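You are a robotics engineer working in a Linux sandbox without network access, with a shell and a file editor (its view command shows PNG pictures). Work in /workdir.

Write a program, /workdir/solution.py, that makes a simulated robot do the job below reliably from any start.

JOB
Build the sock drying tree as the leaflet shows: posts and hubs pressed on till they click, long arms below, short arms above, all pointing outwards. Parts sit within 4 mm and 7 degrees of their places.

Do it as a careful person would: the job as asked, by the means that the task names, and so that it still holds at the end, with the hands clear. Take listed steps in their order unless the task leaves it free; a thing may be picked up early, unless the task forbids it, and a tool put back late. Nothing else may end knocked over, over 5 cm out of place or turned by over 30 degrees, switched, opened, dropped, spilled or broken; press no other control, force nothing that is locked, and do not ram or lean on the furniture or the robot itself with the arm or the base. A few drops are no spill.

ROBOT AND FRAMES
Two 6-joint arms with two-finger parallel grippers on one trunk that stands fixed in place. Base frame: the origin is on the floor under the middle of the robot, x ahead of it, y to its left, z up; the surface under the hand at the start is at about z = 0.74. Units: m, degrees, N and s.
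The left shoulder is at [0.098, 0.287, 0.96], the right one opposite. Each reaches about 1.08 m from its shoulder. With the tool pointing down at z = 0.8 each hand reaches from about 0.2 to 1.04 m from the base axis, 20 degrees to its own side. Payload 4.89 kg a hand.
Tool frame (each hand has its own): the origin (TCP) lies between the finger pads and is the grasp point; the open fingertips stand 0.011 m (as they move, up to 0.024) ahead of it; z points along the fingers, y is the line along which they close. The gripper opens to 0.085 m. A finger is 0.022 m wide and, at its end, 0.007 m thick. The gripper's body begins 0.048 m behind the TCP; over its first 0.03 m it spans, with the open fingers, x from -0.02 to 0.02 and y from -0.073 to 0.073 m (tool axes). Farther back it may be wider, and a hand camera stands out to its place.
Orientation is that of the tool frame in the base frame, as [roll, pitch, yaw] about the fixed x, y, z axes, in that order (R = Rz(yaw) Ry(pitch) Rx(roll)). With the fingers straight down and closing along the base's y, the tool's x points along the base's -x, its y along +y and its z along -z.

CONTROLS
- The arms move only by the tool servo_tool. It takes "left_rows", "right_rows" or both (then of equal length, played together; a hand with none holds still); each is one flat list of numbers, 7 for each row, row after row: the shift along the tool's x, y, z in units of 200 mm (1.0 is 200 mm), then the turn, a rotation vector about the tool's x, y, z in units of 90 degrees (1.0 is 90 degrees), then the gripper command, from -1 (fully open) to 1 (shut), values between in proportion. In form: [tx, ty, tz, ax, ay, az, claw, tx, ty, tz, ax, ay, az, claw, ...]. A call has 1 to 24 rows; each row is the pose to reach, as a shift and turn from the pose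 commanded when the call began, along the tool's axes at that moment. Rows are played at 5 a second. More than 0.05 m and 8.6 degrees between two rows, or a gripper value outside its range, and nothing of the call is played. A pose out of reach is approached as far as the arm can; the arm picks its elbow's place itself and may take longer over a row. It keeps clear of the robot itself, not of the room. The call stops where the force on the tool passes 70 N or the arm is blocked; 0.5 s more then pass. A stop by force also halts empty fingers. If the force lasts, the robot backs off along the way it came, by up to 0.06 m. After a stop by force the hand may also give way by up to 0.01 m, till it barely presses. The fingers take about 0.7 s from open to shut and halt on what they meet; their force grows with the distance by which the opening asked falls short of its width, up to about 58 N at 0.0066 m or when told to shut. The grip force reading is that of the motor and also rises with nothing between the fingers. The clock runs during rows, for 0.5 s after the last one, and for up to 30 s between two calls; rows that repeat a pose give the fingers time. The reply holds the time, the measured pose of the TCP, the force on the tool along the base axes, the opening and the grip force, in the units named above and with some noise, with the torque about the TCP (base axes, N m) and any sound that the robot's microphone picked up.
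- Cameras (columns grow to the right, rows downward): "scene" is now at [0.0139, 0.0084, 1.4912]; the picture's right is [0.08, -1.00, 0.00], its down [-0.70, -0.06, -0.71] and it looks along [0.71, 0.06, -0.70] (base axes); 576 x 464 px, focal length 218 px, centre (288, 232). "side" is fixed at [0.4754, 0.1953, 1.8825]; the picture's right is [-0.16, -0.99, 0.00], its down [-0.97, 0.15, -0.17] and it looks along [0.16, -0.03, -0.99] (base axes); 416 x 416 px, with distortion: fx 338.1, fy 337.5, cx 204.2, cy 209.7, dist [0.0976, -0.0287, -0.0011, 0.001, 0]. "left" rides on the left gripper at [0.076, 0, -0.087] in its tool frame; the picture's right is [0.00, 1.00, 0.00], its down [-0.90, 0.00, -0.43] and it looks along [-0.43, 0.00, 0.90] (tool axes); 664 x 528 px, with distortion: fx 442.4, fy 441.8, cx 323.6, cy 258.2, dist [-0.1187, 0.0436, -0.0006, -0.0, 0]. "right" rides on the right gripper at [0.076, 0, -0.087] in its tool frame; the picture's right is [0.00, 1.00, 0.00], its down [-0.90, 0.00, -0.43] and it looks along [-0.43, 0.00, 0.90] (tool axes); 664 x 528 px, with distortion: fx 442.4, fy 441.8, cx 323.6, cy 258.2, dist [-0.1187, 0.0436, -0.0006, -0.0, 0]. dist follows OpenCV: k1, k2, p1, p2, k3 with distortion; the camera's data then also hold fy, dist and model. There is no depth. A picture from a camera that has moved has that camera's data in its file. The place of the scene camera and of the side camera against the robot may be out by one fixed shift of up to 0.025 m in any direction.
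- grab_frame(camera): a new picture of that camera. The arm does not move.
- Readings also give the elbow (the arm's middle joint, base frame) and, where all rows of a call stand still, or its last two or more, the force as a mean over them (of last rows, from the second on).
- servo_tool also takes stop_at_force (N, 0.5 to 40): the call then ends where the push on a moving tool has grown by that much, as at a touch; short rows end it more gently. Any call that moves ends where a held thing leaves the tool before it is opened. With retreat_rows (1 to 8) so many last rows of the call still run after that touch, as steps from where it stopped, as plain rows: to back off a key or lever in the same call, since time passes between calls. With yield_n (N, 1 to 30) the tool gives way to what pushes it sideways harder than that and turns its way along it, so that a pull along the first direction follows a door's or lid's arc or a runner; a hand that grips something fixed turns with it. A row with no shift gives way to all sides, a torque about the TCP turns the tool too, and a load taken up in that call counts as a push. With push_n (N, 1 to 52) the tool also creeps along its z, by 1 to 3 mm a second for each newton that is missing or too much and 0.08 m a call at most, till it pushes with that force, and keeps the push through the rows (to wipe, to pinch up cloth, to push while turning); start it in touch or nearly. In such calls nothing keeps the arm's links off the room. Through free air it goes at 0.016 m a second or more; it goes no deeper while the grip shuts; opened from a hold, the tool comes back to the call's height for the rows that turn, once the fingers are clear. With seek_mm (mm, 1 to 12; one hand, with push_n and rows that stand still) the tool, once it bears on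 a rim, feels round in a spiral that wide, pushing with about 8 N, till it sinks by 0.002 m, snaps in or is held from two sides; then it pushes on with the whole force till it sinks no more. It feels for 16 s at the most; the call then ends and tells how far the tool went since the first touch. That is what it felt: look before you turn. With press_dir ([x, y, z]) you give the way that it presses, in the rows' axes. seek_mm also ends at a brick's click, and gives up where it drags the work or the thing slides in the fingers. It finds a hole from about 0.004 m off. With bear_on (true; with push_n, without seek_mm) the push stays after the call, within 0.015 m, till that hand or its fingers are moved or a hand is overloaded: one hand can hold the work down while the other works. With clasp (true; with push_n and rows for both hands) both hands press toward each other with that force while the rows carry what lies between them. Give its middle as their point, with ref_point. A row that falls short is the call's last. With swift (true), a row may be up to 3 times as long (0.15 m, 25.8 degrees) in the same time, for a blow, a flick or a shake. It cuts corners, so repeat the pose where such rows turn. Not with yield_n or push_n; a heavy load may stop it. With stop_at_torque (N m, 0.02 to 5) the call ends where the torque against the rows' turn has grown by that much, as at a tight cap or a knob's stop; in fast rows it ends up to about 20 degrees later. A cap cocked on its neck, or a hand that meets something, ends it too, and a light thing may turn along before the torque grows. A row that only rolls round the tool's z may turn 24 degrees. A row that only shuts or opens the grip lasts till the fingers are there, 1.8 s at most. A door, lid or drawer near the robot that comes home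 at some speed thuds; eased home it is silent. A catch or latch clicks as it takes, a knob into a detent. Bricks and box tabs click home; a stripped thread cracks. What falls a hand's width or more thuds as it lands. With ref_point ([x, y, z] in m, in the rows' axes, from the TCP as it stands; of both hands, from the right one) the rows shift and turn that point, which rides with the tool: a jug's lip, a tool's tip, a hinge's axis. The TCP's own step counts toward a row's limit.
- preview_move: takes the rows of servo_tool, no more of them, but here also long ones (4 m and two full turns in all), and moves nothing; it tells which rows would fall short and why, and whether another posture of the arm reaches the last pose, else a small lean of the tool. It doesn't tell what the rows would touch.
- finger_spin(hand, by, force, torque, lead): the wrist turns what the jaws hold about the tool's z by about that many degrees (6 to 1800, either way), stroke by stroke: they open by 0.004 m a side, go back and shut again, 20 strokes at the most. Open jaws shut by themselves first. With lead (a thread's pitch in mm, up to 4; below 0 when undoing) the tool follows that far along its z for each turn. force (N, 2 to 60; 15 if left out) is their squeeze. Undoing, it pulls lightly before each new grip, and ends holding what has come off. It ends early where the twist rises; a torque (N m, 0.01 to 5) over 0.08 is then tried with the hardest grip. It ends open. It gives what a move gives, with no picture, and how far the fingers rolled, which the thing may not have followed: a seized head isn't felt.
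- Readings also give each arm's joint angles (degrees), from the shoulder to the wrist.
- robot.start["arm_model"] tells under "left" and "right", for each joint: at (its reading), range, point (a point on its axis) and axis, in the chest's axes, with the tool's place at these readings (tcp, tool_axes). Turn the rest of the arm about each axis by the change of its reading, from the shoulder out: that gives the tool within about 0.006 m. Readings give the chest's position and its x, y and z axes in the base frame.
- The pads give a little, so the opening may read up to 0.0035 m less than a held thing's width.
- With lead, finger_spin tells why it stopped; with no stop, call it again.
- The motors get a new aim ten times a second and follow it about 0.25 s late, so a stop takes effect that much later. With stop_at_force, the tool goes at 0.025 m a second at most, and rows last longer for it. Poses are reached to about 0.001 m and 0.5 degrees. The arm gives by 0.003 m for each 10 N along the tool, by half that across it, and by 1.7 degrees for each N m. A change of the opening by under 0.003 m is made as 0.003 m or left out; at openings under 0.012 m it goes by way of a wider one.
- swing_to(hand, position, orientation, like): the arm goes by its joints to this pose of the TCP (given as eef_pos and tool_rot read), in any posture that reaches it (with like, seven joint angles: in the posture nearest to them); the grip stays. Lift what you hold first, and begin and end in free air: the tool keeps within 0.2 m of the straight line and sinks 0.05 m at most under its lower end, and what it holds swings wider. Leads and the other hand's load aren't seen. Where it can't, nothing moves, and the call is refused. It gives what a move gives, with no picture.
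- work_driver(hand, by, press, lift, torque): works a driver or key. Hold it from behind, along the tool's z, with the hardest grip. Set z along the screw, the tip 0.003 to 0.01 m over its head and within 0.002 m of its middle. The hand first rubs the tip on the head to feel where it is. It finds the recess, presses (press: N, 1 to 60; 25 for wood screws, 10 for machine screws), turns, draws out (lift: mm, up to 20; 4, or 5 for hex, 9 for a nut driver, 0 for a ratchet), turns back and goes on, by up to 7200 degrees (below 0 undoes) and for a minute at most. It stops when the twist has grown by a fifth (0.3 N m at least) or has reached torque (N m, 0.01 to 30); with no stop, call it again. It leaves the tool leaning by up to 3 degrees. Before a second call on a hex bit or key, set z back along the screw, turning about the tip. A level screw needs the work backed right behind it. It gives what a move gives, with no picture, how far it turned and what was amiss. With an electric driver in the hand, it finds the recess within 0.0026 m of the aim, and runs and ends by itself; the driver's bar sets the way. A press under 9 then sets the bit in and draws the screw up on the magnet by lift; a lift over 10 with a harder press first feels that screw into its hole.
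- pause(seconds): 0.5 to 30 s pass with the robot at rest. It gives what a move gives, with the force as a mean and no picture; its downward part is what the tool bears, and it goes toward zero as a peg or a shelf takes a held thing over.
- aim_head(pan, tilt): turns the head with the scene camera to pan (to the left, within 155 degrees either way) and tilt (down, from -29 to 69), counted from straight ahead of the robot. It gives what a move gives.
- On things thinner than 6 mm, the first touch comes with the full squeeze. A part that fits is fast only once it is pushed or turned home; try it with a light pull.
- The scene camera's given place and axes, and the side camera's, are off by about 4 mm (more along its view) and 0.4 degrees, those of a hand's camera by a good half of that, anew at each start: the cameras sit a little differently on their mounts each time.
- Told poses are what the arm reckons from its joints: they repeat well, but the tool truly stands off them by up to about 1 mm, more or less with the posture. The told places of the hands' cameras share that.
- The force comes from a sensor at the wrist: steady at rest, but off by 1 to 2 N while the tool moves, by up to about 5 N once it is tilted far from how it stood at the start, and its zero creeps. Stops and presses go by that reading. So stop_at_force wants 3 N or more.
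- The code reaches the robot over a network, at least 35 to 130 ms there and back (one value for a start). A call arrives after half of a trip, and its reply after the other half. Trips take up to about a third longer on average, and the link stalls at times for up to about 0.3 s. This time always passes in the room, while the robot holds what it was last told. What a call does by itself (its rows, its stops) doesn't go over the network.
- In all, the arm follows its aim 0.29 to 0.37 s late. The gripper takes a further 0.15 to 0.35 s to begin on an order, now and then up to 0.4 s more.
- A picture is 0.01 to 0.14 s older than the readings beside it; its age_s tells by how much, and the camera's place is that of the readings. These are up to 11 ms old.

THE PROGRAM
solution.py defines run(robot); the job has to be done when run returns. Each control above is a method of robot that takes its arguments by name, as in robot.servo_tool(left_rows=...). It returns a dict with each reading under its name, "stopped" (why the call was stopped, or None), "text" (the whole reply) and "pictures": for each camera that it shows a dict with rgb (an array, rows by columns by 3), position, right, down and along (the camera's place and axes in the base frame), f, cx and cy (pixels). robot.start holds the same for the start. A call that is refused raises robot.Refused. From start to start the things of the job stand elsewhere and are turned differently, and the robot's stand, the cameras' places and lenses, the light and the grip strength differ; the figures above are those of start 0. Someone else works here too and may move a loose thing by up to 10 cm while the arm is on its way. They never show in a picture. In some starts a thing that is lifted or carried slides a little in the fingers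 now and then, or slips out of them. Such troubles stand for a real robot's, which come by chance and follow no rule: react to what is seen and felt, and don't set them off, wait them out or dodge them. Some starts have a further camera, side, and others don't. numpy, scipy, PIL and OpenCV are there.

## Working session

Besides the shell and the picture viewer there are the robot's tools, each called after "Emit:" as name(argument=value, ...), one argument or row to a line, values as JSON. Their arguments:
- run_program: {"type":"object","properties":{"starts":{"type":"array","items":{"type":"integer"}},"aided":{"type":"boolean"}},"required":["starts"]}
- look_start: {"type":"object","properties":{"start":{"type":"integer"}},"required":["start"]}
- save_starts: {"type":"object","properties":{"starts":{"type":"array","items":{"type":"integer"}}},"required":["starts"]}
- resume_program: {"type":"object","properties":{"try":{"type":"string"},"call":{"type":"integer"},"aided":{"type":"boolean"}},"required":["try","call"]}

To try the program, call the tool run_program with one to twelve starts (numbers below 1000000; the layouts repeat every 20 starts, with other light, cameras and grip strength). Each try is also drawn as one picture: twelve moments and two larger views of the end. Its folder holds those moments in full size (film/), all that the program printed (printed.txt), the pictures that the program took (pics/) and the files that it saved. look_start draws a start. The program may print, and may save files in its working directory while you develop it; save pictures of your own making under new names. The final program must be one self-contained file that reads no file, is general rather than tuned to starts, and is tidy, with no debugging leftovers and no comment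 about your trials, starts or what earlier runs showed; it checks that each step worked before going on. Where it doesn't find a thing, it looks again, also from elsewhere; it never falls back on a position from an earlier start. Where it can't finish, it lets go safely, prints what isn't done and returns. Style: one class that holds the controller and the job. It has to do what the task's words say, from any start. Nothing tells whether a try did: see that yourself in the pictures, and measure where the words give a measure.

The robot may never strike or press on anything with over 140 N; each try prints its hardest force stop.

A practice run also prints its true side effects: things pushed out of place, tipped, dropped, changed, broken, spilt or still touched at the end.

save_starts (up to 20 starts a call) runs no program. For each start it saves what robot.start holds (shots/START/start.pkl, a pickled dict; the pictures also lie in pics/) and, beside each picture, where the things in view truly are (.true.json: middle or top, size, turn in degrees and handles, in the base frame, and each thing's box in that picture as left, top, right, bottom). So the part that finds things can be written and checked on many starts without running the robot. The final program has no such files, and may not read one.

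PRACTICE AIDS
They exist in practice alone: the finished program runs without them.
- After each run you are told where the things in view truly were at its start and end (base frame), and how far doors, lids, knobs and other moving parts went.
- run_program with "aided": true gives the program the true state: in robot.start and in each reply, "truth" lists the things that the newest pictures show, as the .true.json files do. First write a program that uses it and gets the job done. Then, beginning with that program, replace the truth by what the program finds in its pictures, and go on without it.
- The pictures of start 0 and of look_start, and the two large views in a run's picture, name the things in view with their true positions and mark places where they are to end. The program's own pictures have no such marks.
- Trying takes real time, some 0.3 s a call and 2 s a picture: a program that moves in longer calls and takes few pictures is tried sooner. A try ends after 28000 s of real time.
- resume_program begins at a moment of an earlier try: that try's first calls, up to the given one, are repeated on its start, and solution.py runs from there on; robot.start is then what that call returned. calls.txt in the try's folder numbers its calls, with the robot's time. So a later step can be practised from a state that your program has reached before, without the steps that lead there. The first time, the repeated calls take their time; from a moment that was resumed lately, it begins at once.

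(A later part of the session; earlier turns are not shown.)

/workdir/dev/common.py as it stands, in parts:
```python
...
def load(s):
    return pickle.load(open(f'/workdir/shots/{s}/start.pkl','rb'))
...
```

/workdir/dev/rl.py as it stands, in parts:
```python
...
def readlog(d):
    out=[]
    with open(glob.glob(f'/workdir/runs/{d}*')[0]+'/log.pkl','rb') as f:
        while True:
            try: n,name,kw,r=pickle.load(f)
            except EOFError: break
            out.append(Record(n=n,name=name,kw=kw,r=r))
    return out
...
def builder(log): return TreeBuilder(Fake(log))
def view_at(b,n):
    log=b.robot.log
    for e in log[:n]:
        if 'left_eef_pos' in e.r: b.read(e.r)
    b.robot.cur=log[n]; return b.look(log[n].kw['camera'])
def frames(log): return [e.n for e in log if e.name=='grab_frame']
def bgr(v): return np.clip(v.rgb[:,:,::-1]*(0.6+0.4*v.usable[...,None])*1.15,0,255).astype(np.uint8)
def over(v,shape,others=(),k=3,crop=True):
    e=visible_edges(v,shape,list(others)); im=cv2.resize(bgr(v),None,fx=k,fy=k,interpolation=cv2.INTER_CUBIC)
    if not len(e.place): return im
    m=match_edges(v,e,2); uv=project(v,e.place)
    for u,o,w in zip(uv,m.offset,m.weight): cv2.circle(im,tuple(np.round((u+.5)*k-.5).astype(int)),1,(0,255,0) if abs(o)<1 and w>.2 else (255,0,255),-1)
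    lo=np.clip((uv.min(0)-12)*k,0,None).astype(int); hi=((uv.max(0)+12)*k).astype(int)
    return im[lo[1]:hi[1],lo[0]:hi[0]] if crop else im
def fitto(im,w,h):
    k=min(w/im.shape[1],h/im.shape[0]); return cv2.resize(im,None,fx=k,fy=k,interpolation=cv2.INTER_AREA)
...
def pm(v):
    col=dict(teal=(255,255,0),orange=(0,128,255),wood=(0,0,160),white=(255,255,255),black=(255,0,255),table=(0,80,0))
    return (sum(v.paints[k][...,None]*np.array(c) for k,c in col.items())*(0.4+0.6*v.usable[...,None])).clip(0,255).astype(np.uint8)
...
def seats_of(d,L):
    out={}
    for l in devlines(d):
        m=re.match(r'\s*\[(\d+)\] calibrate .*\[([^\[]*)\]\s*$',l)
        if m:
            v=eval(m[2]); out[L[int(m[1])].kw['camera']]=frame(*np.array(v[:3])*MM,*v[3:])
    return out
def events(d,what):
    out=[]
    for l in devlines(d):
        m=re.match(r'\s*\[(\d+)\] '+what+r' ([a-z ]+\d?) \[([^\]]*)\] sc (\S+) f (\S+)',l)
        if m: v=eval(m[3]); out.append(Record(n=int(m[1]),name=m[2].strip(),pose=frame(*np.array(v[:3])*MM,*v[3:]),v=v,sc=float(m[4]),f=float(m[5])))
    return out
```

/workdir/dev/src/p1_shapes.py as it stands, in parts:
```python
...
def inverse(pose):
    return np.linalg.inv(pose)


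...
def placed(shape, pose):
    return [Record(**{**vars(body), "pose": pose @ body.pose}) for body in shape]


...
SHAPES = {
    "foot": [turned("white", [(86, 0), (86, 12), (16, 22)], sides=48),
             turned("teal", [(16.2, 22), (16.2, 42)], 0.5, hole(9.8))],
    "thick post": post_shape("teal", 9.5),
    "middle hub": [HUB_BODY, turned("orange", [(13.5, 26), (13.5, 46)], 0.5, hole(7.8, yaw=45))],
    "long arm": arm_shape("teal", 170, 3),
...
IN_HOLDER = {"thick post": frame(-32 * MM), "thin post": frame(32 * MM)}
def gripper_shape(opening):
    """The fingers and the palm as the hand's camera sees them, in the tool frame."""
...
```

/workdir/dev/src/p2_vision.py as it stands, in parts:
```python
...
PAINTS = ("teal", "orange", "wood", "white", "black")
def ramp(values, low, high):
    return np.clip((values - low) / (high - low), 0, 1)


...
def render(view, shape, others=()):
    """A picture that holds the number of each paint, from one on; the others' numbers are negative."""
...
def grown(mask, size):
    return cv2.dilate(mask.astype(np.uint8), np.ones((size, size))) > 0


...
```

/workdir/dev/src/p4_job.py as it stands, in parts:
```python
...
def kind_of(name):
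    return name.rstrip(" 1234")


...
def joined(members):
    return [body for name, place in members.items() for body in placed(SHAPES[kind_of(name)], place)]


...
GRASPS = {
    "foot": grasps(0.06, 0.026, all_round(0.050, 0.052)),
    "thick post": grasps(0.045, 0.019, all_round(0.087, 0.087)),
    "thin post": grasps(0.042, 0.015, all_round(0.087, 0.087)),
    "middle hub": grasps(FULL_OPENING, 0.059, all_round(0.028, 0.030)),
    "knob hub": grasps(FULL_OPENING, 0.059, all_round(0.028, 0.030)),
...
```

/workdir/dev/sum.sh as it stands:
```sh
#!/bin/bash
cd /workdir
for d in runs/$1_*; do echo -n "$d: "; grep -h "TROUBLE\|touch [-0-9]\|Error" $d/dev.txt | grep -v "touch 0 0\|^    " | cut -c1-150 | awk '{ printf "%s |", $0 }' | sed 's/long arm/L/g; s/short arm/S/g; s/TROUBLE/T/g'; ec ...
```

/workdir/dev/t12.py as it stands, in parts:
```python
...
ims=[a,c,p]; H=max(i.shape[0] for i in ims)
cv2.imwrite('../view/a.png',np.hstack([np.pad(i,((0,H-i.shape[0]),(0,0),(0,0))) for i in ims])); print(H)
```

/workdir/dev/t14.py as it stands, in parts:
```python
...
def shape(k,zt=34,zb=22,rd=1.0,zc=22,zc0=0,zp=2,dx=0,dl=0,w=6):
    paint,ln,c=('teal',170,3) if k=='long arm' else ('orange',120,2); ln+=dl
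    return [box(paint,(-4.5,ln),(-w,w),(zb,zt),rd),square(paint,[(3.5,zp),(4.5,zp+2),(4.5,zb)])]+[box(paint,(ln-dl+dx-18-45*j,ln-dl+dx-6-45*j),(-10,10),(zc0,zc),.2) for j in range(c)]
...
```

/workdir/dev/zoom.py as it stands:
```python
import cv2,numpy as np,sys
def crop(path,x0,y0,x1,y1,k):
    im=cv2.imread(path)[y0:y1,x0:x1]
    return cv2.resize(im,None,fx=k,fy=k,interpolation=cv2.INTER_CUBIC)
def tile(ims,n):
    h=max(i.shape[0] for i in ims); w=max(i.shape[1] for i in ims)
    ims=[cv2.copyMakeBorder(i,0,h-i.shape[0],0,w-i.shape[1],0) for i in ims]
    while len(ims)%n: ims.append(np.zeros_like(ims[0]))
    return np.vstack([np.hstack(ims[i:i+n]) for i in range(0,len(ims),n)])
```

View /workdir/start0/pics/000_scene.png

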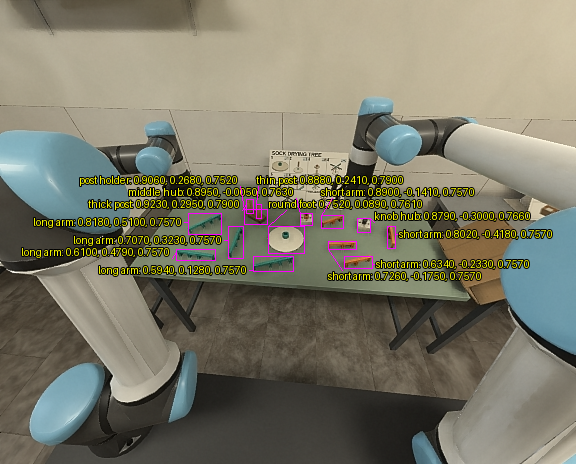

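```bash
cd /workdir && dev/sum.sh 013; cat dev/layouts.txt | head -30; ls shots | head -50; cat dev/common.py
```

```text
runs/013_start1: T 252 the S is not where it was |  [302] touch 1.6 0 S 3 22.2 |  [307] touch -1.6 0 S 3 2.0 |T 314 the S is not where it was |T 326 the S is not where it was |T 338 the S is not where it was |T 350 the S is not where it was |RuntimeError: the S is not where it was |
runs/013_start2:   [131] touch 1.6 0 L 4 20.6 |  [136] touch -1.6 0 L 4 5.5 |T 140 the L did not go home |KeyError: 'holding' |
runs/013_start3: T 253 the S did not go home |KeyError: 'holding' |
runs/013_start4: T 33 the L did not come to rest on the table |T 38 no hand can move the L to a better spot |T 40 no hand can move the L to a better spot |T 42 no hand can move the L to a better spot |RuntimeError: no hand can move the L to a better spot |
runs/013_start5: T 225 the knob hub is not where it was |T 231 the knob hub is not where it was |  [276] touch 1.6 0 S 1 22.8 |  [281] touch -1.6 0 S 1 23.0 |  [286] touch 0 1.6 S 1 22.9 |  [291] touch 0 -1.6 S 1 22.8 |  [296] touch 3.2 0 S 1 20.7 |T 313 the foot is not where it was |KeyError: 'holding' |
runs/013_start6: T 147 the L is not seen between the fingers |KeyError: 'holding' |
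runs/013_start7: T 32 the left hand stopped in row 3 (left hand): the held thing left the tool; the commanded pose is now the measured one |  [150] touch 1.6 0 L 1 21.7 |  [155] touch -1.6 0 L 1 19.4 |  [269] touch 1.6 0 S 4 20.1 |  [274] touch -1.6 0 S 4 11.1 |T 278 the S did not go home |KeyError: 'holding' |
runs/013_start8: T 25 the foot is not where it was |T 33 the foot is not where it was |T 39 the foot has been moved |T 43 the foot has been moved |RuntimeError: the foot has been moved |
START 0 ['scene', 'right', 'left', 'side'] [0.659, 0.4511, 0.9921] [-179.9, -0.1, 180.0] [0.6224, -0.1449, 1.0751] [-180.0, 0.0, 180.0] [4.8, 44.6] [-0.0, -0.0001, 0.9599]
    knob hub [0.879, -0.3, 0.766] [0.083, 0.083, 0.052] -56.0 0 [0.74, 0.792] []
    long arm [0.707, 0.323, 0.757] [0.175, 0.02, 0.034] -2.0 0 [0.74, 0.774] []
    long arm [0.594, 0.128, 0.757] [0.175, 0.02, 0.034] -69.0 0 [0.74, 0.774] []
    long arm [0.61, 0.479, 0.757] [0.175, 0.02, 0.034] 84.0 0 [0.74, 0.774] []
    long arm [0.818, 0.51, 0.757] [0.175, 0.02, 0.034] -44.0 0 [0.74, 0.774] []
    middle hub [0.895, -0.005, 0.763] [0.059, 0.059, 0.046] -176.0 0 [0.74, 0.786] []
    post holder [0.906, 0.268, 0.752] [0.12, 0.05, 0.024] -122.0 0 [0.74, 0.764] []
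    round foot [0.752, 0.089, 0.761] [0.172, 0.168, 0.042] 3.0 0 [0.74, 0.782] []
    short arm [0.726, -0.175, 0.757] [0.124, 0.02, 0.034] -81.0 0 [0.74, 0.774] []
    short arm [0.89, -0.141, 0.757] [0.124, 0.02, 0.034] -59.0 0 [0.74, 0.774] []
    short arm [0.634, -0.233, 0.757] [0.124, 0.02, 0.034] 109.0 0 [0.74, 0.774] []
    short arm [0.802, -0.418, 0.757] [0.124, 0.02, 0.034] -8.0 0 [0.74, 0.774] []
    thick post [0.923, 0.295, 0.79] [0.019, 0.019, 0.1] -122.0 0 [0.74, 0.84] []
    thin post [0.888, 0.241, 0.79] [0.021, 0.021, 0.1] -167.0 0 [0.74, 0.84] []
START 1 ['scene', 'right', 'left', 'side'] [0.552, 0.3823, 0.9947] [180.0, 0.0, 179.9] [0.6763, -0.1779, 1.0205] [-180.0, 0.0, 179.9] [5.7, 49.6] [-0.0, -0.0001, 0.9599]
    knob hub [0.887, -0.304, 0.766] [0.083, 0.083, 0.052] -89.0 0 [0.74, 0.792] []
    leaflet [0.966, 0.04, 0.873] [0.42, 0.193, 0.265] -92.0 0 [0.74, 1.005] []
    long arm [0.564, 0.335, 0.757] [0.175, 0.02, 0.034] 0.0 0 [0.74, 0.774] []
    long arm [0.536, 0.277, 0.757] [0.175, 0.02, 0.034] 167.0 0 [0.74, 0.774] []
    long arm [0.599, 0.493, 0.757] [0.175, 0.02, 0.034] 8.0 0 [0.74, 0.774] []
    long arm [0.6, 0.376, 0.757] [0.175, 0.02, 0.034] -4.0 0 [0.74, 0.774] []
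    middle hub [0.49, -0.077, 0.763] [0.059, 0.059, 0.046] 95.0 0 [0.74, 0.786] []
    post holder [0.809, 0.294, 0.752] [0.12, 0.05, 0.024] -102.0 0 [0.74, 0.764] []
    round foot [0.608, 0.14, 0.761] [0.172, 0.168, 0.042] -2.0 0 [0.74, 0.782] []
    short arm [0.661, -0.023, 0.757] [0.124, 0.02, 0.034] 44.0 0 [0.74, 0.774] []
    short arm [0.622, -0.33, 0.757] [0.124, 0.02, 0.034] -158.0 0 [0.74, 0.774] []
    short arm [0.501, -0.203, 0.757] [0.124, 0.02, 0.034] 134.0 0 [0.74, 0.774] []
    short arm [0.728, -0.198, 0.757] [0.124, 0.02, 0.034] -153.0 0 [0.74, 0.774] []
    thick post [0.816, 0.325, 0.79] [0.019, 0.019, 0.1] -102.0 0 [0.74, 0.84] []
0
1
10
11
12
13
14
15
16
17
18
19
2
3
4
5
6
7
8
9
import pickle, json, numpy as np, cv2, glob
def load(s):
    return pickle.load(open(f'/workdir/shots/{s}/start.pkl','rb'))
def truth(s):
    out={}
    L=[]
    for f in glob.glob(f'/workdir/shots/{s}/pics/*.true.json'):
        for t in json.load(open(f))['things']:
            k=(t['name'],tuple(t['centre']))
            if k not in out: out[k]=t
    return [t for t in out.values() if 'size' in t]
```

```bash
cd /workdir/dev && cat > t16.py <<'EOF'
from rl import *
ims=[]
for a in sys.argv[1:]:
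    d,n=a.split(':'); L=readlog(d); b=builder(L); b.seats=seats_of(d,L)
    for m in frames(L):
        if m<int(n) and m>int(n)-0: view_at(b,m)
    v=view_at(b,int(n))
    im=np.hstack([bgr(v),pm(v)]); cv2.putText(im,a+' '+str(np.round(b.table_colours.get(L[int(n)].kw['camera'],0))),(5,20),0,0.6,(0,0,255),2); ims.append(im)
if len(ims)%2: ims.append(ims[0]*0)
im=np.vstack([np.hstack(ims[i:i+2]) for i in range(0,len(ims),2)])
cv2.imwrite('../view/a.png',fitto(im,1900,1300))
EOF
python t16.py 013_start1:252 013_start1:314 013_start5:225 013_start5:231 013_start8:25 013_start8:39; head -40 ../runs/013_start8/dev.txt | cut -c1-150
```

```text
  [18] identify foot [801.1, 13.7, 739.9, -0.0, 0.1, 41.6] sc 0.91 f 0.93 v 1.00 
  [18] identify holder [909.3, 211.4, 739.9, 0.0, -0.1, -106.8] sc 0.65 f 0.89 v 1.00 
  [18] identify middle hub [749.6, -322.0, 740.0, -0.0, -0.0, 89.0] sc 0.78 f 0.98 v 1.00 
  [18] identify knob hub [810.2, -193.2, 740.0, -0.0, 0.0, 42.9] sc 0.80 f 0.97 v 1.00 
  [18] identify long arm 1 [655.5, 160.3, 740.0, -0.0, 0.0, 14.0] sc 0.87 f 0.97 v 1.00 
  [18] identify long arm 2 [762.1, 497.8, 739.9, -0.0, -0.1, -151.2] sc 0.85 f 0.92 v 1.00 
  [18] identify long arm 3 [592.8, 332.3, 739.9, 0.0, 0.1, -4.7] sc 0.86 f 0.86 v 1.00 
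  [18] identify long arm 4 [596.9, 261.8, 739.9, -0.0, 0.1, -0.3] sc 0.84 f 0.83 v 1.00 
  [18] identify short arm 1 [635.1, -192.2, 740.0, 0.0, -0.0, -111.4] sc 0.75 f 0.99 v 1.00 
  [18] identify short arm 2 [697.0, -560.5, 740.0, -0.0, -0.0, 87.4] sc 0.76 f 0.96 v 1.00 
  [18] identify short arm 3 [611.0, -391.4, 740.0, 0.0, 0.1, 0.9] sc 0.76 f 0.95 v 1.00 
  [18] identify short arm 4 [888.6, -487.8, 740.0, 0.0, 0.0, -81.9] sc 0.76 f 0.92 v 1.00 
  [21] sight foot [801.2, 11.7, 739.3, -0.0, 0.0, 41.9] sc 0.88 f 0.81 v 0.99 
site [665.0, 25.0, 740.0, 0.0, 0.0, 45.0] 2.2136856861598844
[21 t=60.4] pick left foot 0
  [23] sight foot [801.1, 12.8, 739.5, -0.0, 0.0, 43.4] sc 0.89 f 0.59 v 0.99 
  [25] sight foot [801.9, 13.6, 739.9, -0.0, -0.0, 74.3] sc 0.90 f 0.22 v 0.95 
TROUBLE 25 the foot is not where it was
  [27] identify foot [801.1, 13.4, 738.9, 0.0, 0.3, 31.4] sc 0.89 f 0.85 v 1.00 
  [29] sight foot [801.1, 13.3, 739.3, -0.0, 0.0, 30.5] sc 0.89 f 0.79 v 1.00 
site [665.0, 25.0, 740.0, 0.0, 0.0, 45.0] 2.2135184907734713
[29 t=78.4] pick left foot 0
  [31] sight foot [801.2, 13.4, 739.3, -0.0, 0.0, 31.3] sc 0.90 f 0.49 v 0.99 
  [33] sight foot [801.8, 13.7, 739.8, -0.0, -0.0, 31.1] sc 0.89 f 0.26 v 0.95 
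TROUBLE 33 the foot is not where it was
  [35] identify foot [800.7, 13.5, 739.0, 0.0, 0.3, 30.3] sc 0.89 f 0.84 v 1.00 
  [37] sight foot [801.0, 13.4, 739.3, -0.0, 0.0, 29.5] sc 0.89 f 0.80 v 1.00 
site [665.0, 25.0, 740.0, 0.0, 0.0, 45.0] 2.213361529137142
[37 t=94.6] pick left foot 0
  [39] sight foot [800.4, 13.0, 739.8, 0.0, 0.0, 58.0] sc 0.89 f 0.54 v 0.99 
TROUBLE 39 the foot has been moved
  [41] sight foot [800.9, 13.4, 739.3, -0.0, 0.0, 28.2] sc 0.89 f 0.81 v 1.00 
site [665.0, 25.0, 740.0, 0.0, 0.0, 45.0] 2.2133022169293666
[41 t=104.8] pick left foot 0
  [43] sight foot [800.6, 13.1, 739.8, 0.0, 0.0, 55.6] sc 0.89 f 0.52 v 0.99 
TROUBLE 43 the foot has been moved
Traceback (most recent call last):
  File "solution.py", line 1413, in run
    try: b.build()
         ~~~~~~~^^
```

View /workdir/view/a.png

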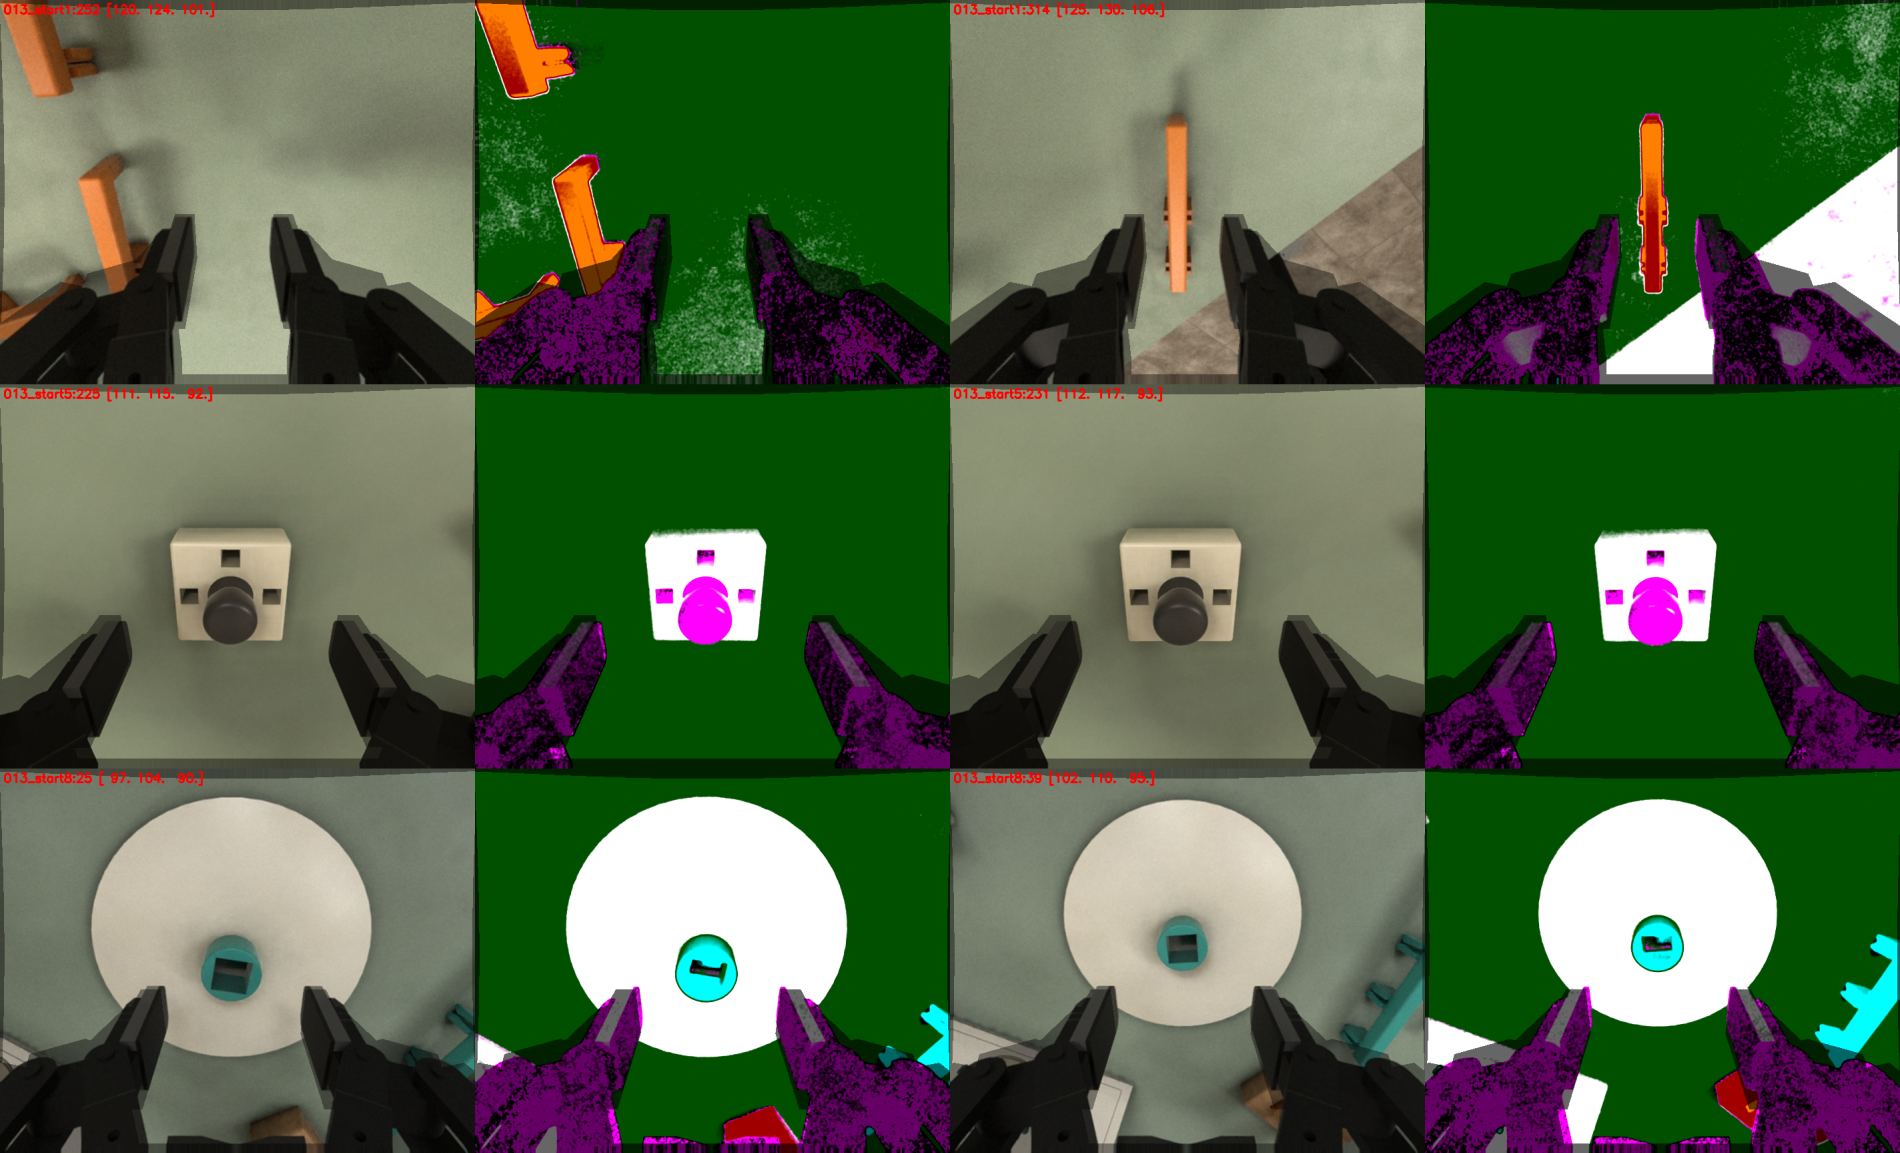

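```bash
cd /workdir/dev && grep -n "knob hub\|calibrate" ../runs/013_start5/dev.txt | cut -c1-170; grep -h calibrate ../runs/013_start*/dev.txt | cut -c1-170; cat > t17.py <<'EOF'
from rl import *
ims=[]
for a in sys.argv[1:]:
    d,n=a.split(':'); n=int(n); L=readlog(d); b=builder(L); b.seats=seats_of(d,L)
    v=view_at(b,n)
    e=[e for e in events(d,'sight') if e.n==n][0]
    im=over(v,placed(SHAPES[kind_of(e.name)],e.pose),k=4); ims.append(fitto(im,700,700))
H=max(i.shape[0] for i in ims)
cv2.imwrite('../view/a.png',np.hstack([np.pad(i,((0,H-i.shape[0]),(0,0),(0,0))) for i in ims]))
EOF
python t17.py 013_start5:225 013_start5:231
```

```text
4:  [18] identify knob hub [816.3, -438.0, 740.0, -0.0, 0.0, 17.3] sc 0.81 f 0.96 v 1.00 
34:  [84] calibrate foot [641.5, 25.1, 739.7, -0.0, -0.0, 30.1] sc 0.88 f 0.97 v 1.00 [1.0, 1.6, -0.1, 0.1, -0.0, -0.2]
112:[221 t=474.8] pick right knob hub 0
113:  [223] sight knob hub [819.5, -437.8, 739.7, 0.0, -0.0, 17.5] sc 0.82 f 0.82 v 1.00 
114:  [225] sight knob hub [819.4, -437.7, 739.7, 0.0, -0.0, 17.7] sc 0.82 f 0.43 v 1.00 
115:TROUBLE 225 the knob hub is not where it was
116:  [227] identify knob hub [819.7, -437.3, 739.7, -0.0, -0.0, 17.4] sc 0.83 f 0.92 v 1.00 
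117:[227 t=484.6] pick right knob hub 0
118:  [229] sight knob hub [819.5, -437.7, 739.7, -0.0, -0.0, 17.3] sc 0.82 f 0.79 v 1.00 
119:  [231] sight knob hub [819.4, -437.4, 739.7, 0.0, -0.0, 17.0] sc 0.82 f 0.44 v 1.00 
120:TROUBLE 231 the knob hub is not where it was
121:  [233] identify knob hub [819.9, -437.4, 739.7, -0.0, -0.0, 17.4] sc 0.83 f 0.91 v 1.00 
122:[233 t=491.8] pick right knob hub 0
123:  [235] sight knob hub [819.3, -437.7, 739.7, -0.0, -0.0, 17.4] sc 0.81 f 0.79 v 1.00 
124:  [237] sight knob hub [819.5, -437.5, 739.7, 0.0, -0.0, 16.7] sc 0.82 f 0.48 v 1.00 
125:  [245] load knob hub [-1.3, 0.4, 3.2, 0.0, 0.2, -0.3] sc 0.90 f 0.79 v 0.96 
127:  [247] load knob hub [-0.1, 0.0, 0.2, -0.1, -0.0, -0.1] sc 0.91 f 0.83 v 0.96 
130:  [249] touch 0 0 knob hub -1.5
131:  [250] push knob hub -1.7
132:  [251] press 20 knob hub -1.8
133:  [252] press 35 knob hub -2.4
135:  [253] press 50 knob hub -8.6
  [63] calibrate foot [590.1, 175.8, 739.7, -0.0, -0.0, 59.5] sc 0.89 f 0.98 v 1.00 [-0.3, -0.3, -0.5, -0.0, 0.0, -0.2]
  [48] calibrate foot [714.3, -75.6, 739.9, -0.0, -0.0, 29.4] sc 0.88 f 0.97 v 1.00 [1.0, -1.9, -0.9, -0.2, -0.1, 0.0]
  [65] calibrate foot [657.3, 113.9, 740.3, 0.0, -0.0, 28.2] sc 0.85 f 0.95 v 1.00 [0.1, 0.8, 1.2, -0.1, -0.1, 0.2]
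  [84] calibrate foot [641.5, 25.1, 739.7, -0.0, -0.0, 30.1] sc 0.88 f 0.97 v 1.00 [1.0, 1.6, -0.1, 0.1, -0.0, -0.2]
  [83] calibrate foot [617.8, -151.4, 740.6, 0.0, 0.0, 45.4] sc 0.83 f 0.95 v 1.00 [1.6, -0.9, 1.3, -0.0, 0.1, -0.0]
  [115] calibrate foot [616.7, -150.8, 739.6, 0.0, 0.0, 45.5] sc 0.89 f 0.94 v 1.00 [-1.0, 0.4, -1.1, -0.0, -0.2, 0.5]
  [47] calibrate foot [616.4, 124.8, 739.6, 0.0, -0.0, -14.7] sc 0.89 f 0.97 v 1.00 [0.1, 0.1, -1.4, 0.0, 0.1, -0.1]
```

View /workdir/view/a.png

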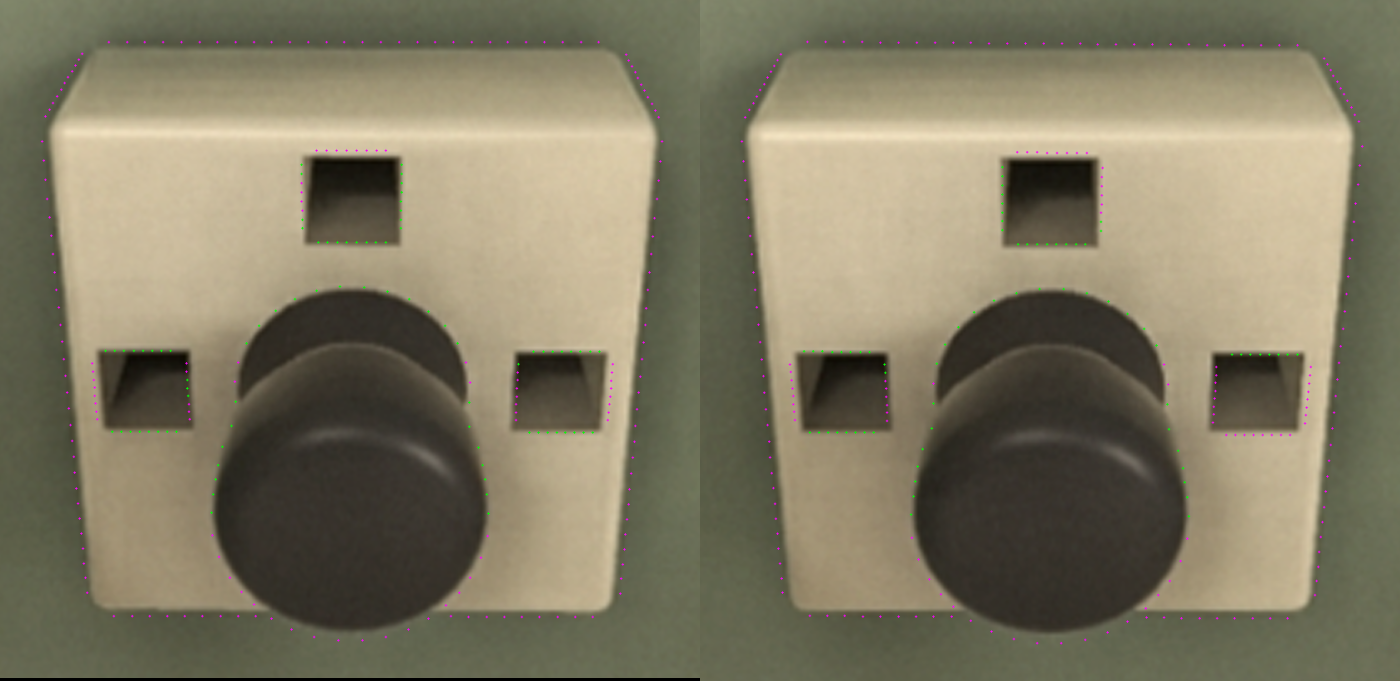

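```bash
cd /workdir/dev && for s in 1 3 5 7; do echo == $s; grep "hub" ../runs/013_start$s/dev.txt | grep -v identify | cut -c1-110; done; grep -h "hub\|foot\|post" layouts.txt | awk '{ $0=$0; print }' | sed -E 's/^ *([a-z ]+) \[[^]]*\] (\[[^]]*\]).*0 (\[[^]]*\]).*/\1 \2 \3/' | sort | uniq -c | sort -k2 | head -50
```

```text
== 1
[84 t=211.4] pick left middle hub 0
  [86] sight middle hub [489.6, -76.9, 740.0, 0.0, -0.0, 95.3] sc 0.80 f 0.99 v 1.00 
  [88] sight middle hub [489.7, -76.7, 740.1, 0.0, -0.0, 95.2] sc 0.81 f 0.98 v 1.00 
  [94] load middle hub [0.7, 0.1, 0.0, 0.1, -0.1, -0.2] sc 0.88 f 0.84 v 0.95 
  [96] load middle hub [0.7, 0.1, 0.1, 0.1, -0.1, -0.2] sc 0.88 f 0.84 v 0.95 
  [98] touch 0 0 middle hub 1.5
  [99] push middle hub 1.4
  [100] press 20 middle hub 1.2
  [101] press 35 middle hub 0.5
[204 t=430.4] pick right knob hub 0
  [206] sight knob hub [887.1, -305.5, 740.1, 0.0, -0.0, 46.2] sc 0.85 f 1.00 v 1.00 
  [208] sight knob hub [886.9, -305.6, 740.3, 0.0, -0.0, 46.2] sc 0.85 f 1.00 v 1.00 
  [215] load knob hub [0.2, -0.8, -0.5, 0.2, 0.1, 0.1] sc 0.83 f 0.78 v 0.95 
  [217] load knob hub [0.2, -0.8, -0.5, 0.1, 0.0, 0.1] sc 0.83 f 0.78 v 0.95 
  [219] touch 0 0 knob hub 2.2
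  [220] push knob hub 2.1
  [221] press 20 knob hub 1.7
  [222] press 35 knob hub 0.7
== 3
[85 t=186.0] pick left middle hub 0
  [87] sight middle hub [657.8, -202.3, 740.1, -0.0, -0.0, 77.7] sc 0.80 f 0.96 v 1.00 
  [89] sight middle hub [658.0, -202.3, 740.1, -0.0, 0.0, 77.7] sc 0.82 f 0.96 v 1.00 
  [95] load middle hub [0.2, 0.2, -0.3, -0.0, 0.1, 0.1] sc 0.78 f 0.74 v 0.95 
  [97] load middle hub [0.2, 0.2, -0.3, 0.0, 0.1, 0.1] sc 0.78 f 0.76 v 0.95 
  [99] touch 0 0 middle hub 1.2
  [100] push middle hub 1.1
  [101] press 20 middle hub 1.0
  [102] press 35 middle hub 0.0
[209 t=424.6] pick right knob hub 0
  [211] sight knob hub [677.4, -359.2, 739.8, -0.0, -0.0, 54.5] sc 0.83 f 0.89 v 1.00 
  [213] sight knob hub [677.4, -359.4, 739.6, -0.0, -0.0, 54.8] sc 0.83 f 0.81 v 1.00 
  [220] load knob hub [-1.2, 1.3, 2.1, -0.0, 0.2, 0.1] sc 0.88 f 0.78 v 0.96 
  [222] load knob hub [-0.1, 0.0, 0.1, 0.0, -0.0, 0.0] sc 0.88 f 0.79 v 0.96 
  [224] touch 0 0 knob hub -0.5
  [225] push knob hub -0.6
  [226] press 20 knob hub -0.9
  [227] press 35 knob hub -1.8
== 5
[104 t=247.7] pick left middle hub 0
  [106] sight middle hub [584.3, -240.7, 739.9, -0.0, -0.0, -0.1] sc 0.78 f 0.98 v 1.00 
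  [108] sight middle hub [584.2, -240.5, 739.9, 0.0, 0.0, -0.1] sc 0.81 f 0.98 v 1.00 
  [114] load middle hub [-0.5, -0.2, 0.5, -0.0, 0.0, -0.0] sc 0.88 f 0.83 v 0.95 
  [116] load middle hub [-0.5, -0.2, 0.6, -0.1, 0.1, -0.0] sc 0.89 f 0.81 v 0.95 
  [118] touch 0 0 middle hub 1.5
  [119] push middle hub 1.4
  [120] press 20 middle hub 1.3
  [121] press 35 middle hub 0.2
[221 t=474.8] pick right knob hub 0
  [223] sight knob hub [819.5, -437.8, 739.7, 0.0, -0.0, 17.5] sc 0.82 f 0.82 v 1.00 
  [225] sight knob hub [819.4, -437.7, 739.7, 0.0, -0.0, 17.7] sc 0.82 f 0.43 v 1.00 
TROUBLE 225 the knob hub is not where it was
[227 t=484.6] pick right knob hub 0
  [229] sight knob hub [819.5, -437.7, 739.7, -0.0, -0.0, 17.3] sc 0.82 f 0.79 v 1.00 
  [231] sight knob hub [819.4, -437.4, 739.7, 0.0, -0.0, 17.0] sc 0.82 f 0.44 v 1.00 
TROUBLE 231 the knob hub is not where it was
[233 t=491.8] pick right knob hub 0
  [235] sight knob hub [819.3, -437.7, 739.7, -0.0, -0.0, 17.4] sc 0.81 f 0.79 v 1.00 
  [237] sight knob hub [819.5, -437.5, 739.7, 0.0, -0.0, 16.7] sc 0.82 f 0.48 v 1.00 
  [245] load knob hub [-1.3, 0.4, 3.2, 0.0, 0.2, -0.3] sc 0.90 f 0.79 v 0.96 
  [247] load knob hub [-0.1, 0.0, 0.2, -0.1, -0.0, -0.1] sc 0.91 f 0.83 v 0.96 
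  [249] touch 0 0 knob hub -1.5
  [250] push knob hub -1.7
  [251] press 20 knob hub -1.8
  [252] press 35 knob hub -2.4
  [253] press 50 knob hub -8.6
== 7
[68 t=177.2] pick left middle hub 0
  [70] sight middle hub [563.4, -45.5, 739.9, -0.0, -0.0, 9.1] sc 0.82 f 0.98 v 1.00 
  [72] sight middle hub [562.9, -45.6, 739.8, -0.0, -0.0, 9.1] sc 0.82 f 1.00 v 1.00 
  [78] load middle hub [-0.2, -0.0, -0.2, 0.0, 0.2, 0.1] sc 0.74 f 0.80 v 0.95 
  [80] load middle hub [-0.2, -0.0, -0.2, 0.0, -0.0, 0.1] sc 0.82 f 0.75 v 0.95 
  [82] touch 0 0 middle hub 1.1
  [83] push middle hub 1.1
  [84] press 20 middle hub 0.9
  [85] press 35 middle hub -0.0
[201 t=436.2] pick right knob hub 0
  [205] sight knob hub [719.0, -341.6, 740.2, 0.0, 0.0, 49.1] sc 0.87 f 1.00 v 1.00 
  [207] sight knob hub [719.4, -341.7, 740.3, 0.0, -0.0, 49.1] sc 0.88 f 0.96 v 1.00 
  [214] load knob hub [0.8, 0.1, -1.1, -0.1, 0.1, 0.2] sc 0.80 f 0.78 v 0.94 
  [216] load knob hub [0.8, 0.1, -1.1, -0.2, 0.1, 0.1] sc 0.81 f 0.74 v 0.94 
  [218] touch 0 0 knob hub 1.9
  [219] push knob hub 1.8
  [220] press 20 knob hub 0.7
     16 knob hub [0.083, 0.083, 0.052] [0.74, 0.792]
     16 middle hub [0.059, 0.059, 0.046] [0.74, 0.786]
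     14 post holder [0.12, 0.05, 0.024] [0.74, 0.764]
     16 round foot [0.172, 0.168, 0.042] [0.74, 0.782]
     16 thick post [0.019, 0.019, 0.1] [0.74, 0.84]
     16 thin post [0.021, 0.021, 0.1] [0.74, 0.84]
```

```bash
cd /workdir/dev && cat > t18.py <<'EOF'
from rl import *
rng=np.random.default_rng(0)
data={k:[] for k in PAINTS+('table','holder')}
for d in ['013_start%d'%i for i in range(1,9)]+['012_start%d'%i for i in range(1,5)]:
    L=readlog(d); b=builder(L); b.seats=seats_of(d,L)
    evs=[e for e in events(d,'sight') if e.f>0.6]
    for e in evs:
        if L[e.n].name!='grab_frame' or e.name=='foot' and rng.random()<0.8: continue
        v=view_at(b,e.n); h=L[e.n].kw['camera']; k=kind_of(e.name)
        if h not in b.table_colours: continue
        shape=joined(b.rack) if 'post' in k else SHAPES[k]
        if 'post' in k: shape=joined({k:IN_HOLDER[k]}); oth=placed(SHAPES['holder'],e.pose)
        else: oth=[]
        if k=='foot' and e.n>70: continue
        lab=render(v,placed(shape,e.pose),oth)
        rgb=cv2.GaussianBlur(v.rgb,(0,0),1.0)
        for num in np.unique(lab):
            m=(cv2.erode((lab==num).astype(np.uint8),np.ones((5,5)))>0)&v.usable
            name='table' if num==0 else 'holder' if num<0 else PAINTS[num-1]
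            if num==0: m&=grown(lab>0,61)&~grown(lab!=0,15)
            px=rgb[m]
            if len(px): px=px[rng.integers(0,len(px),300)]; data[name].append(np.hstack([px,np.tile(b.table_colours[h],(300,1)),np.full((300,1),int(d[-1]))]))
    # held parts
    for e in events(d,'load'):
        k=kind_of(e.name)
        if e.f<0.6 or k=='foot': continue
        v=view_at(b,e.n); h=L[e.n].kw['camera']; tool=b.tools[h]
        if abs(tool[2,2])<.99 or e.n<70 or h not in b.table_colours: continue
        lab=render(v,placed(SHAPES[k],tool@inverse(GRASPS[k].tools[0])),placed(gripper_shape(b.widths[h]),tool)); rgb=cv2.GaussianBlur(v.rgb,(0,0),1.0)
        for num in np.unique(lab[lab>0]):
            m=(cv2.erode((lab==num).astype(np.uint8),np.ones((13,13)))>0)&v.usable; px=rgb[m]
            if len(px): px=px[rng.integers(0,len(px),300)]; data[PAINTS[num-1]].append(np.hstack([px,np.tile(b.table_colours[h],(300,1)),np.full((300,1),int(d[-1]))]))
data={k:np.vstack(v) for k,v in data.items() if v}
pickle.dump(data,open('paint.pkl','wb'))
for k,v in data.items(): print(k,v.shape)
EOF
python t18.py; cat > t19.py <<'EOF'
from rl import *
data=pickle.load(open('paint.pkl','rb'))
col=dict(teal=(255,255,0),orange=(0,128,255),wood=(0,0,255),white=(255,255,255),black=(255,0,255),table=(0,200,0),holder=(255,100,100))
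ims=[np.zeros((700,700,3),np.uint8) for _ in range(2)]
for k in ('table','black','white','teal','orange','holder','wood'):
    v=data[k][::3]; rel=np.log(np.maximum(v[:,:3],0)+4)-np.log(v[:,3:6]+4); red=rel[:,0]-rel[:,1]; blue=rel[:,2]-rel[:,1]; light=rel.mean(1)
    x=((red+0.5)/1.75*700).astype(int).clip(0,699); y=((0.5-blue)/1.75*700).astype(int).clip(0,699); ims[0][y,x]=col[k]
    x=((red-blue+0.5)/2.8*700).astype(int).clip(0,699); y=((1-light)/2.8*700).astype(int).clip(0,699); ims[1][y,x]=col[k]
for t in np.arange(-0.5,1.3,0.25):
    cv2.putText(ims[0],str(t),(int((t+.5)*400),690),0,.4,(255,255,255)); cv2.line(ims[0],(int((t+.5)*400),0),(int((t+.5)*400),700),(50,50,50))
    cv2.putText(ims[0],str(-t),(0,int((t+.5)*400)),0,.4,(255,255,255)); cv2.line(ims[0],(0,int((t+.5)*400)),(700,int((t+.5)*400)),(50,50,50))
for t in np.arange(-0.5,2.3,0.25):
    cv2.putText(ims[1],str(t),(int((t+.5)*250),690),0,.4,(255,255,255)); cv2.line(ims[1],(int((t+.5)*250),0),(int((t+.5)*250),700),(50,50,50))
    cv2.putText(ims[1],str(.5-t),(0,int((t+.5)*250)),0,.4,(255,255,255)); cv2.line(ims[1],(0,int((t+.5)*250)),(700,int((t+.5)*250)),(50,50,50))
cv2.imwrite('../view/a.png',np.hstack(ims))
EOF
python t19.py
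```

```text
teal (51900, 7)
orange (28500, 7)
wood (14700, 7)
white (21600, 7)
black (5100, 7)
table (53700, 7)
holder (8400, 7)
```

View /workdir/view/a.png

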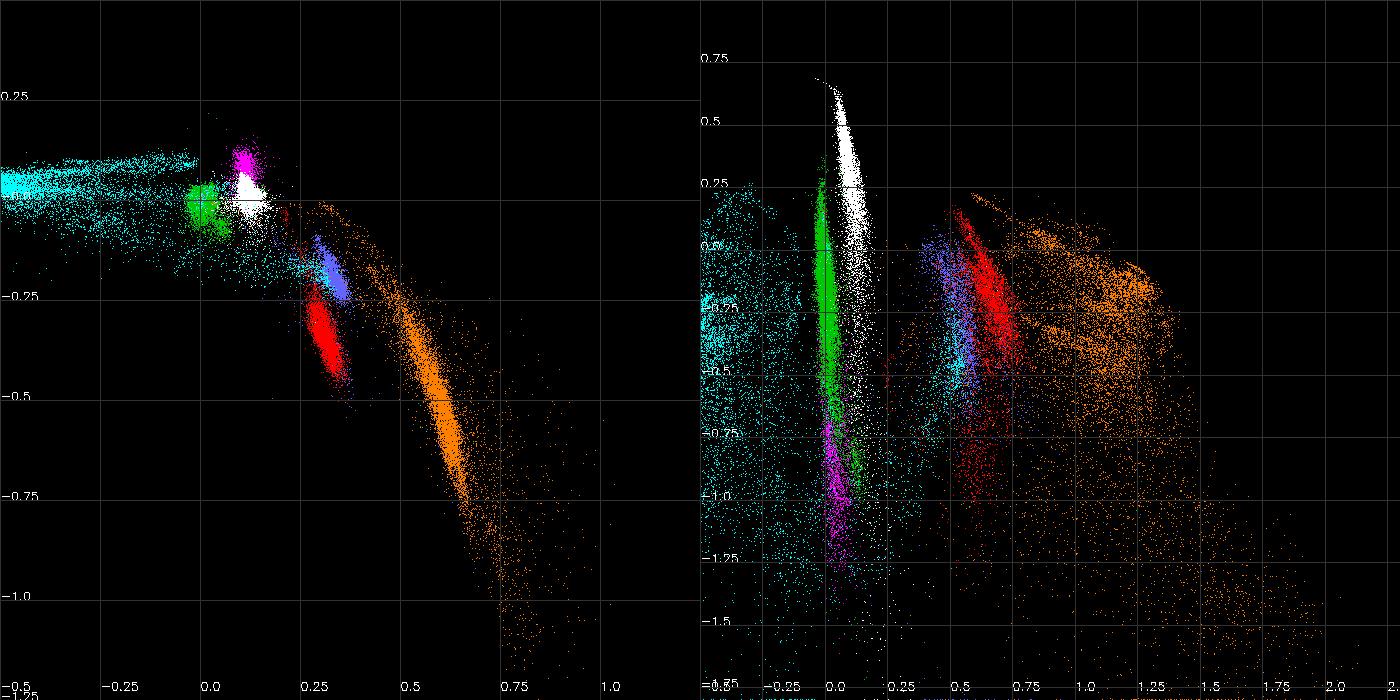

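```bash
cd /workdir/dev && cp -r src src_bak1 && cat > t20.py <<'EOF'
from rl import *
data=pickle.load(open('paint.pkl','rb'))
def old(red,blue,light):
    warm=red-blue
    maps = {"teal": ramp(-red, 0.15, 0.45), "orange": ramp(warm, 0.75, 0.95)}
    maps["wood"] = ramp(warm, 0.25, 0.45) - maps["orange"]
    neutral = (1 - ramp(warm, 0.25, 0.45)) * ramp(red + blue / 2 + 0.2 * np.maximum(light, 0), 0.05, 0.12)
    maps["white"] = neutral * ramp(light, -0.55, -0.3)
    maps["black"] = neutral - maps["white"]
    maps["table"] = np.clip(1 - sum(maps.values()), 0, 1) * ramp(light, -1.0, -0.6)
    return maps
def new(red,blue,light):
    warm=ramp(red - blue, 0.25, 0.45)
    maps = {"teal": ramp(np.maximum(blue, 0) - red, 0.12, 0.32),
            "orange": ramp(red + 0.4 * np.maximum(blue, -0.5) + 0.1 * np.maximum(light, -0.3), 0.26, 0.32)}
    maps["wood"] = warm * (1 - maps["orange"])
    neutral = (1 - warm) * (1 - maps["orange"]) * ramp(red + blue / 2 + 0.2 * np.maximum(light, 0), 0.05, 0.12)
    maps["white"] = neutral * ramp(light, -0.55, -0.3)
    maps["black"] = neutral - maps["white"]
    maps["table"] = np.clip(1 - sum(maps.values()), 0, 1) * ramp(light, -1.0, -0.6)
    return maps
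for f in (old,new):
  print(f.__name__)
  for k,v in data.items():
    rel=np.log(np.maximum(v[:,:3],0)+4)-np.log(v[:,3:6]+4); m=f(rel[:,0]-rel[:,1],rel[:,2]-rel[:,1],rel.mean(1))
    own=m['wood' if k=='holder' else k].reshape(-1,300).mean(1)
    print(k,{p:round(float(x.mean()),2) for p,x in m.items()},'worst',np.percentile(own,[0,5,25]).round(2))
EOF
python t20.py; cat t2.py
```

```text
old
teal {'teal': 0.77, 'orange': 0.0, 'wood': 0.07, 'white': 0.0, 'black': 0.01, 'table': 0.1} worst [0.01 0.07 0.63]
orange {'teal': 0.01, 'orange': 0.84, 'wood': 0.14, 'white': 0.0, 'black': 0.0, 'table': 0.0} worst [0.06 0.54 0.8 ]
wood {'teal': 0.0, 'orange': 0.01, 'wood': 0.98, 'white': 0.0, 'black': 0.01, 'table': 0.0} worst [0.79 0.93 0.99]
white {'teal': 0.0, 'orange': 0.0, 'wood': 0.0, 'white': 0.91, 'black': 0.05, 'table': 0.03} worst [0.78 0.84 0.88]
black {'teal': 0.0, 'orange': 0.0, 'wood': 0.0, 'white': 0.03, 'black': 0.95, 'table': 0.01} worst [0.91 0.91 0.93]
table {'teal': 0.0, 'orange': 0.0, 'wood': 0.0, 'white': 0.01, 'black': 0.0, 'table': 0.96} worst [0.28 0.82 0.95]
holder {'teal': 0.01, 'orange': 0.02, 'wood': 0.94, 'white': 0.02, 'black': 0.01, 'table': 0.0} worst [0.82 0.91 0.93]
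new
teal {'teal': 0.84, 'orange': 0.0, 'wood': 0.07, 'white': 0.0, 'black': 0.01, 'table': 0.04} worst [0.04 0.14 0.83]
orange {'teal': 0.01, 'orange': 0.96, 'wood': 0.02, 'white': 0.0, 'black': 0.0, 'table': 0.0} worst [0.06 0.9  0.95]
wood {'teal': 0.0, 'orange': 0.0, 'wood': 0.99, 'white': 0.0, 'black': 0.01, 'table': 0.0} worst [0.79 0.94 1.  ]
white {'teal': 0.0, 'orange': 0.0, 'wood': 0.0, 'white': 0.91, 'black': 0.05, 'table': 0.03} worst [0.78 0.84 0.88]
black {'teal': 0.0, 'orange': 0.0, 'wood': 0.0, 'white': 0.03, 'black': 0.95, 'table': 0.01} worst [0.91 0.91 0.93]
table {'teal': 0.0, 'orange': 0.0, 'wood': 0.0, 'white': 0.01, 'black': 0.0, 'table': 0.96} worst [0.28 0.82 0.95]
holder {'teal': 0.01, 'orange': 0.02, 'wood': 0.94, 'white': 0.02, 'black': 0.01, 'table': 0.0} worst [0.82 0.91 0.93]
exec(open('/workdir/dev/rl.py').read())
def err(kind,pose,s):
    best=None
    for t in truth(s):
        k,p=true_pose(t)
        if k!=kind: continue
        d=inverse(p)@pose; y=yaw_of(d)
        if 'arm' not in k and k!='holder': y=(y+45)%90-45
        e=(round(np.linalg.norm(d[:2,3])*1000,1),round(y,1))
        if best is None or e<best: best=e
    return best and tuple(map(float,best))
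ims=[]
for d in sys.argv[1:]:
    L=readlog(d); b=builder(L); s=int(d.split('start')[1])%20
    V=[view_at(b,n) for n in frames(L)[:8]]
    t=time.time(); b.map_table(V); out=[]
    for kind in ('foot','holder','middle hub','knob hub','long arm','short arm'):
        t0=time.time(); n=b.identify(V,names_of(kind)); out.append(f'{kind[:6]} {time.time()-t0:.1f}s '+' '.join(str(err(kind,b.poses[k],s)) if k in b.poses else 'MISSING' for k in names_of(kind)))
    b.map_table(); print(d,round(time.time()-t,1),' | '.join(out),flush=True)
    pickle.dump((b.poses,b.table_seen),open(f'/workdir/view/stock_{s}.pkl','wb'))
    h=(b.free_space<0).sum(2)*9
    im=np.dstack([h,np.maximum(h,(b.table_edge>0)*90),h]).astype(np.uint8); im=cv2.resize(im,None,fx=2,fy=2,interpolation=0)
    for bd in b.bodies(): fill(im,((apply(bd.pose,bd.corners)-MAP_CORNER)[:,1::-1]/MAP_CELL+.25)*2,(0,128,255))
    ims.append(im[::-1,::-1])
cv2.imwrite('view/a.png',tile(ims,min(4,len(ims))))
```

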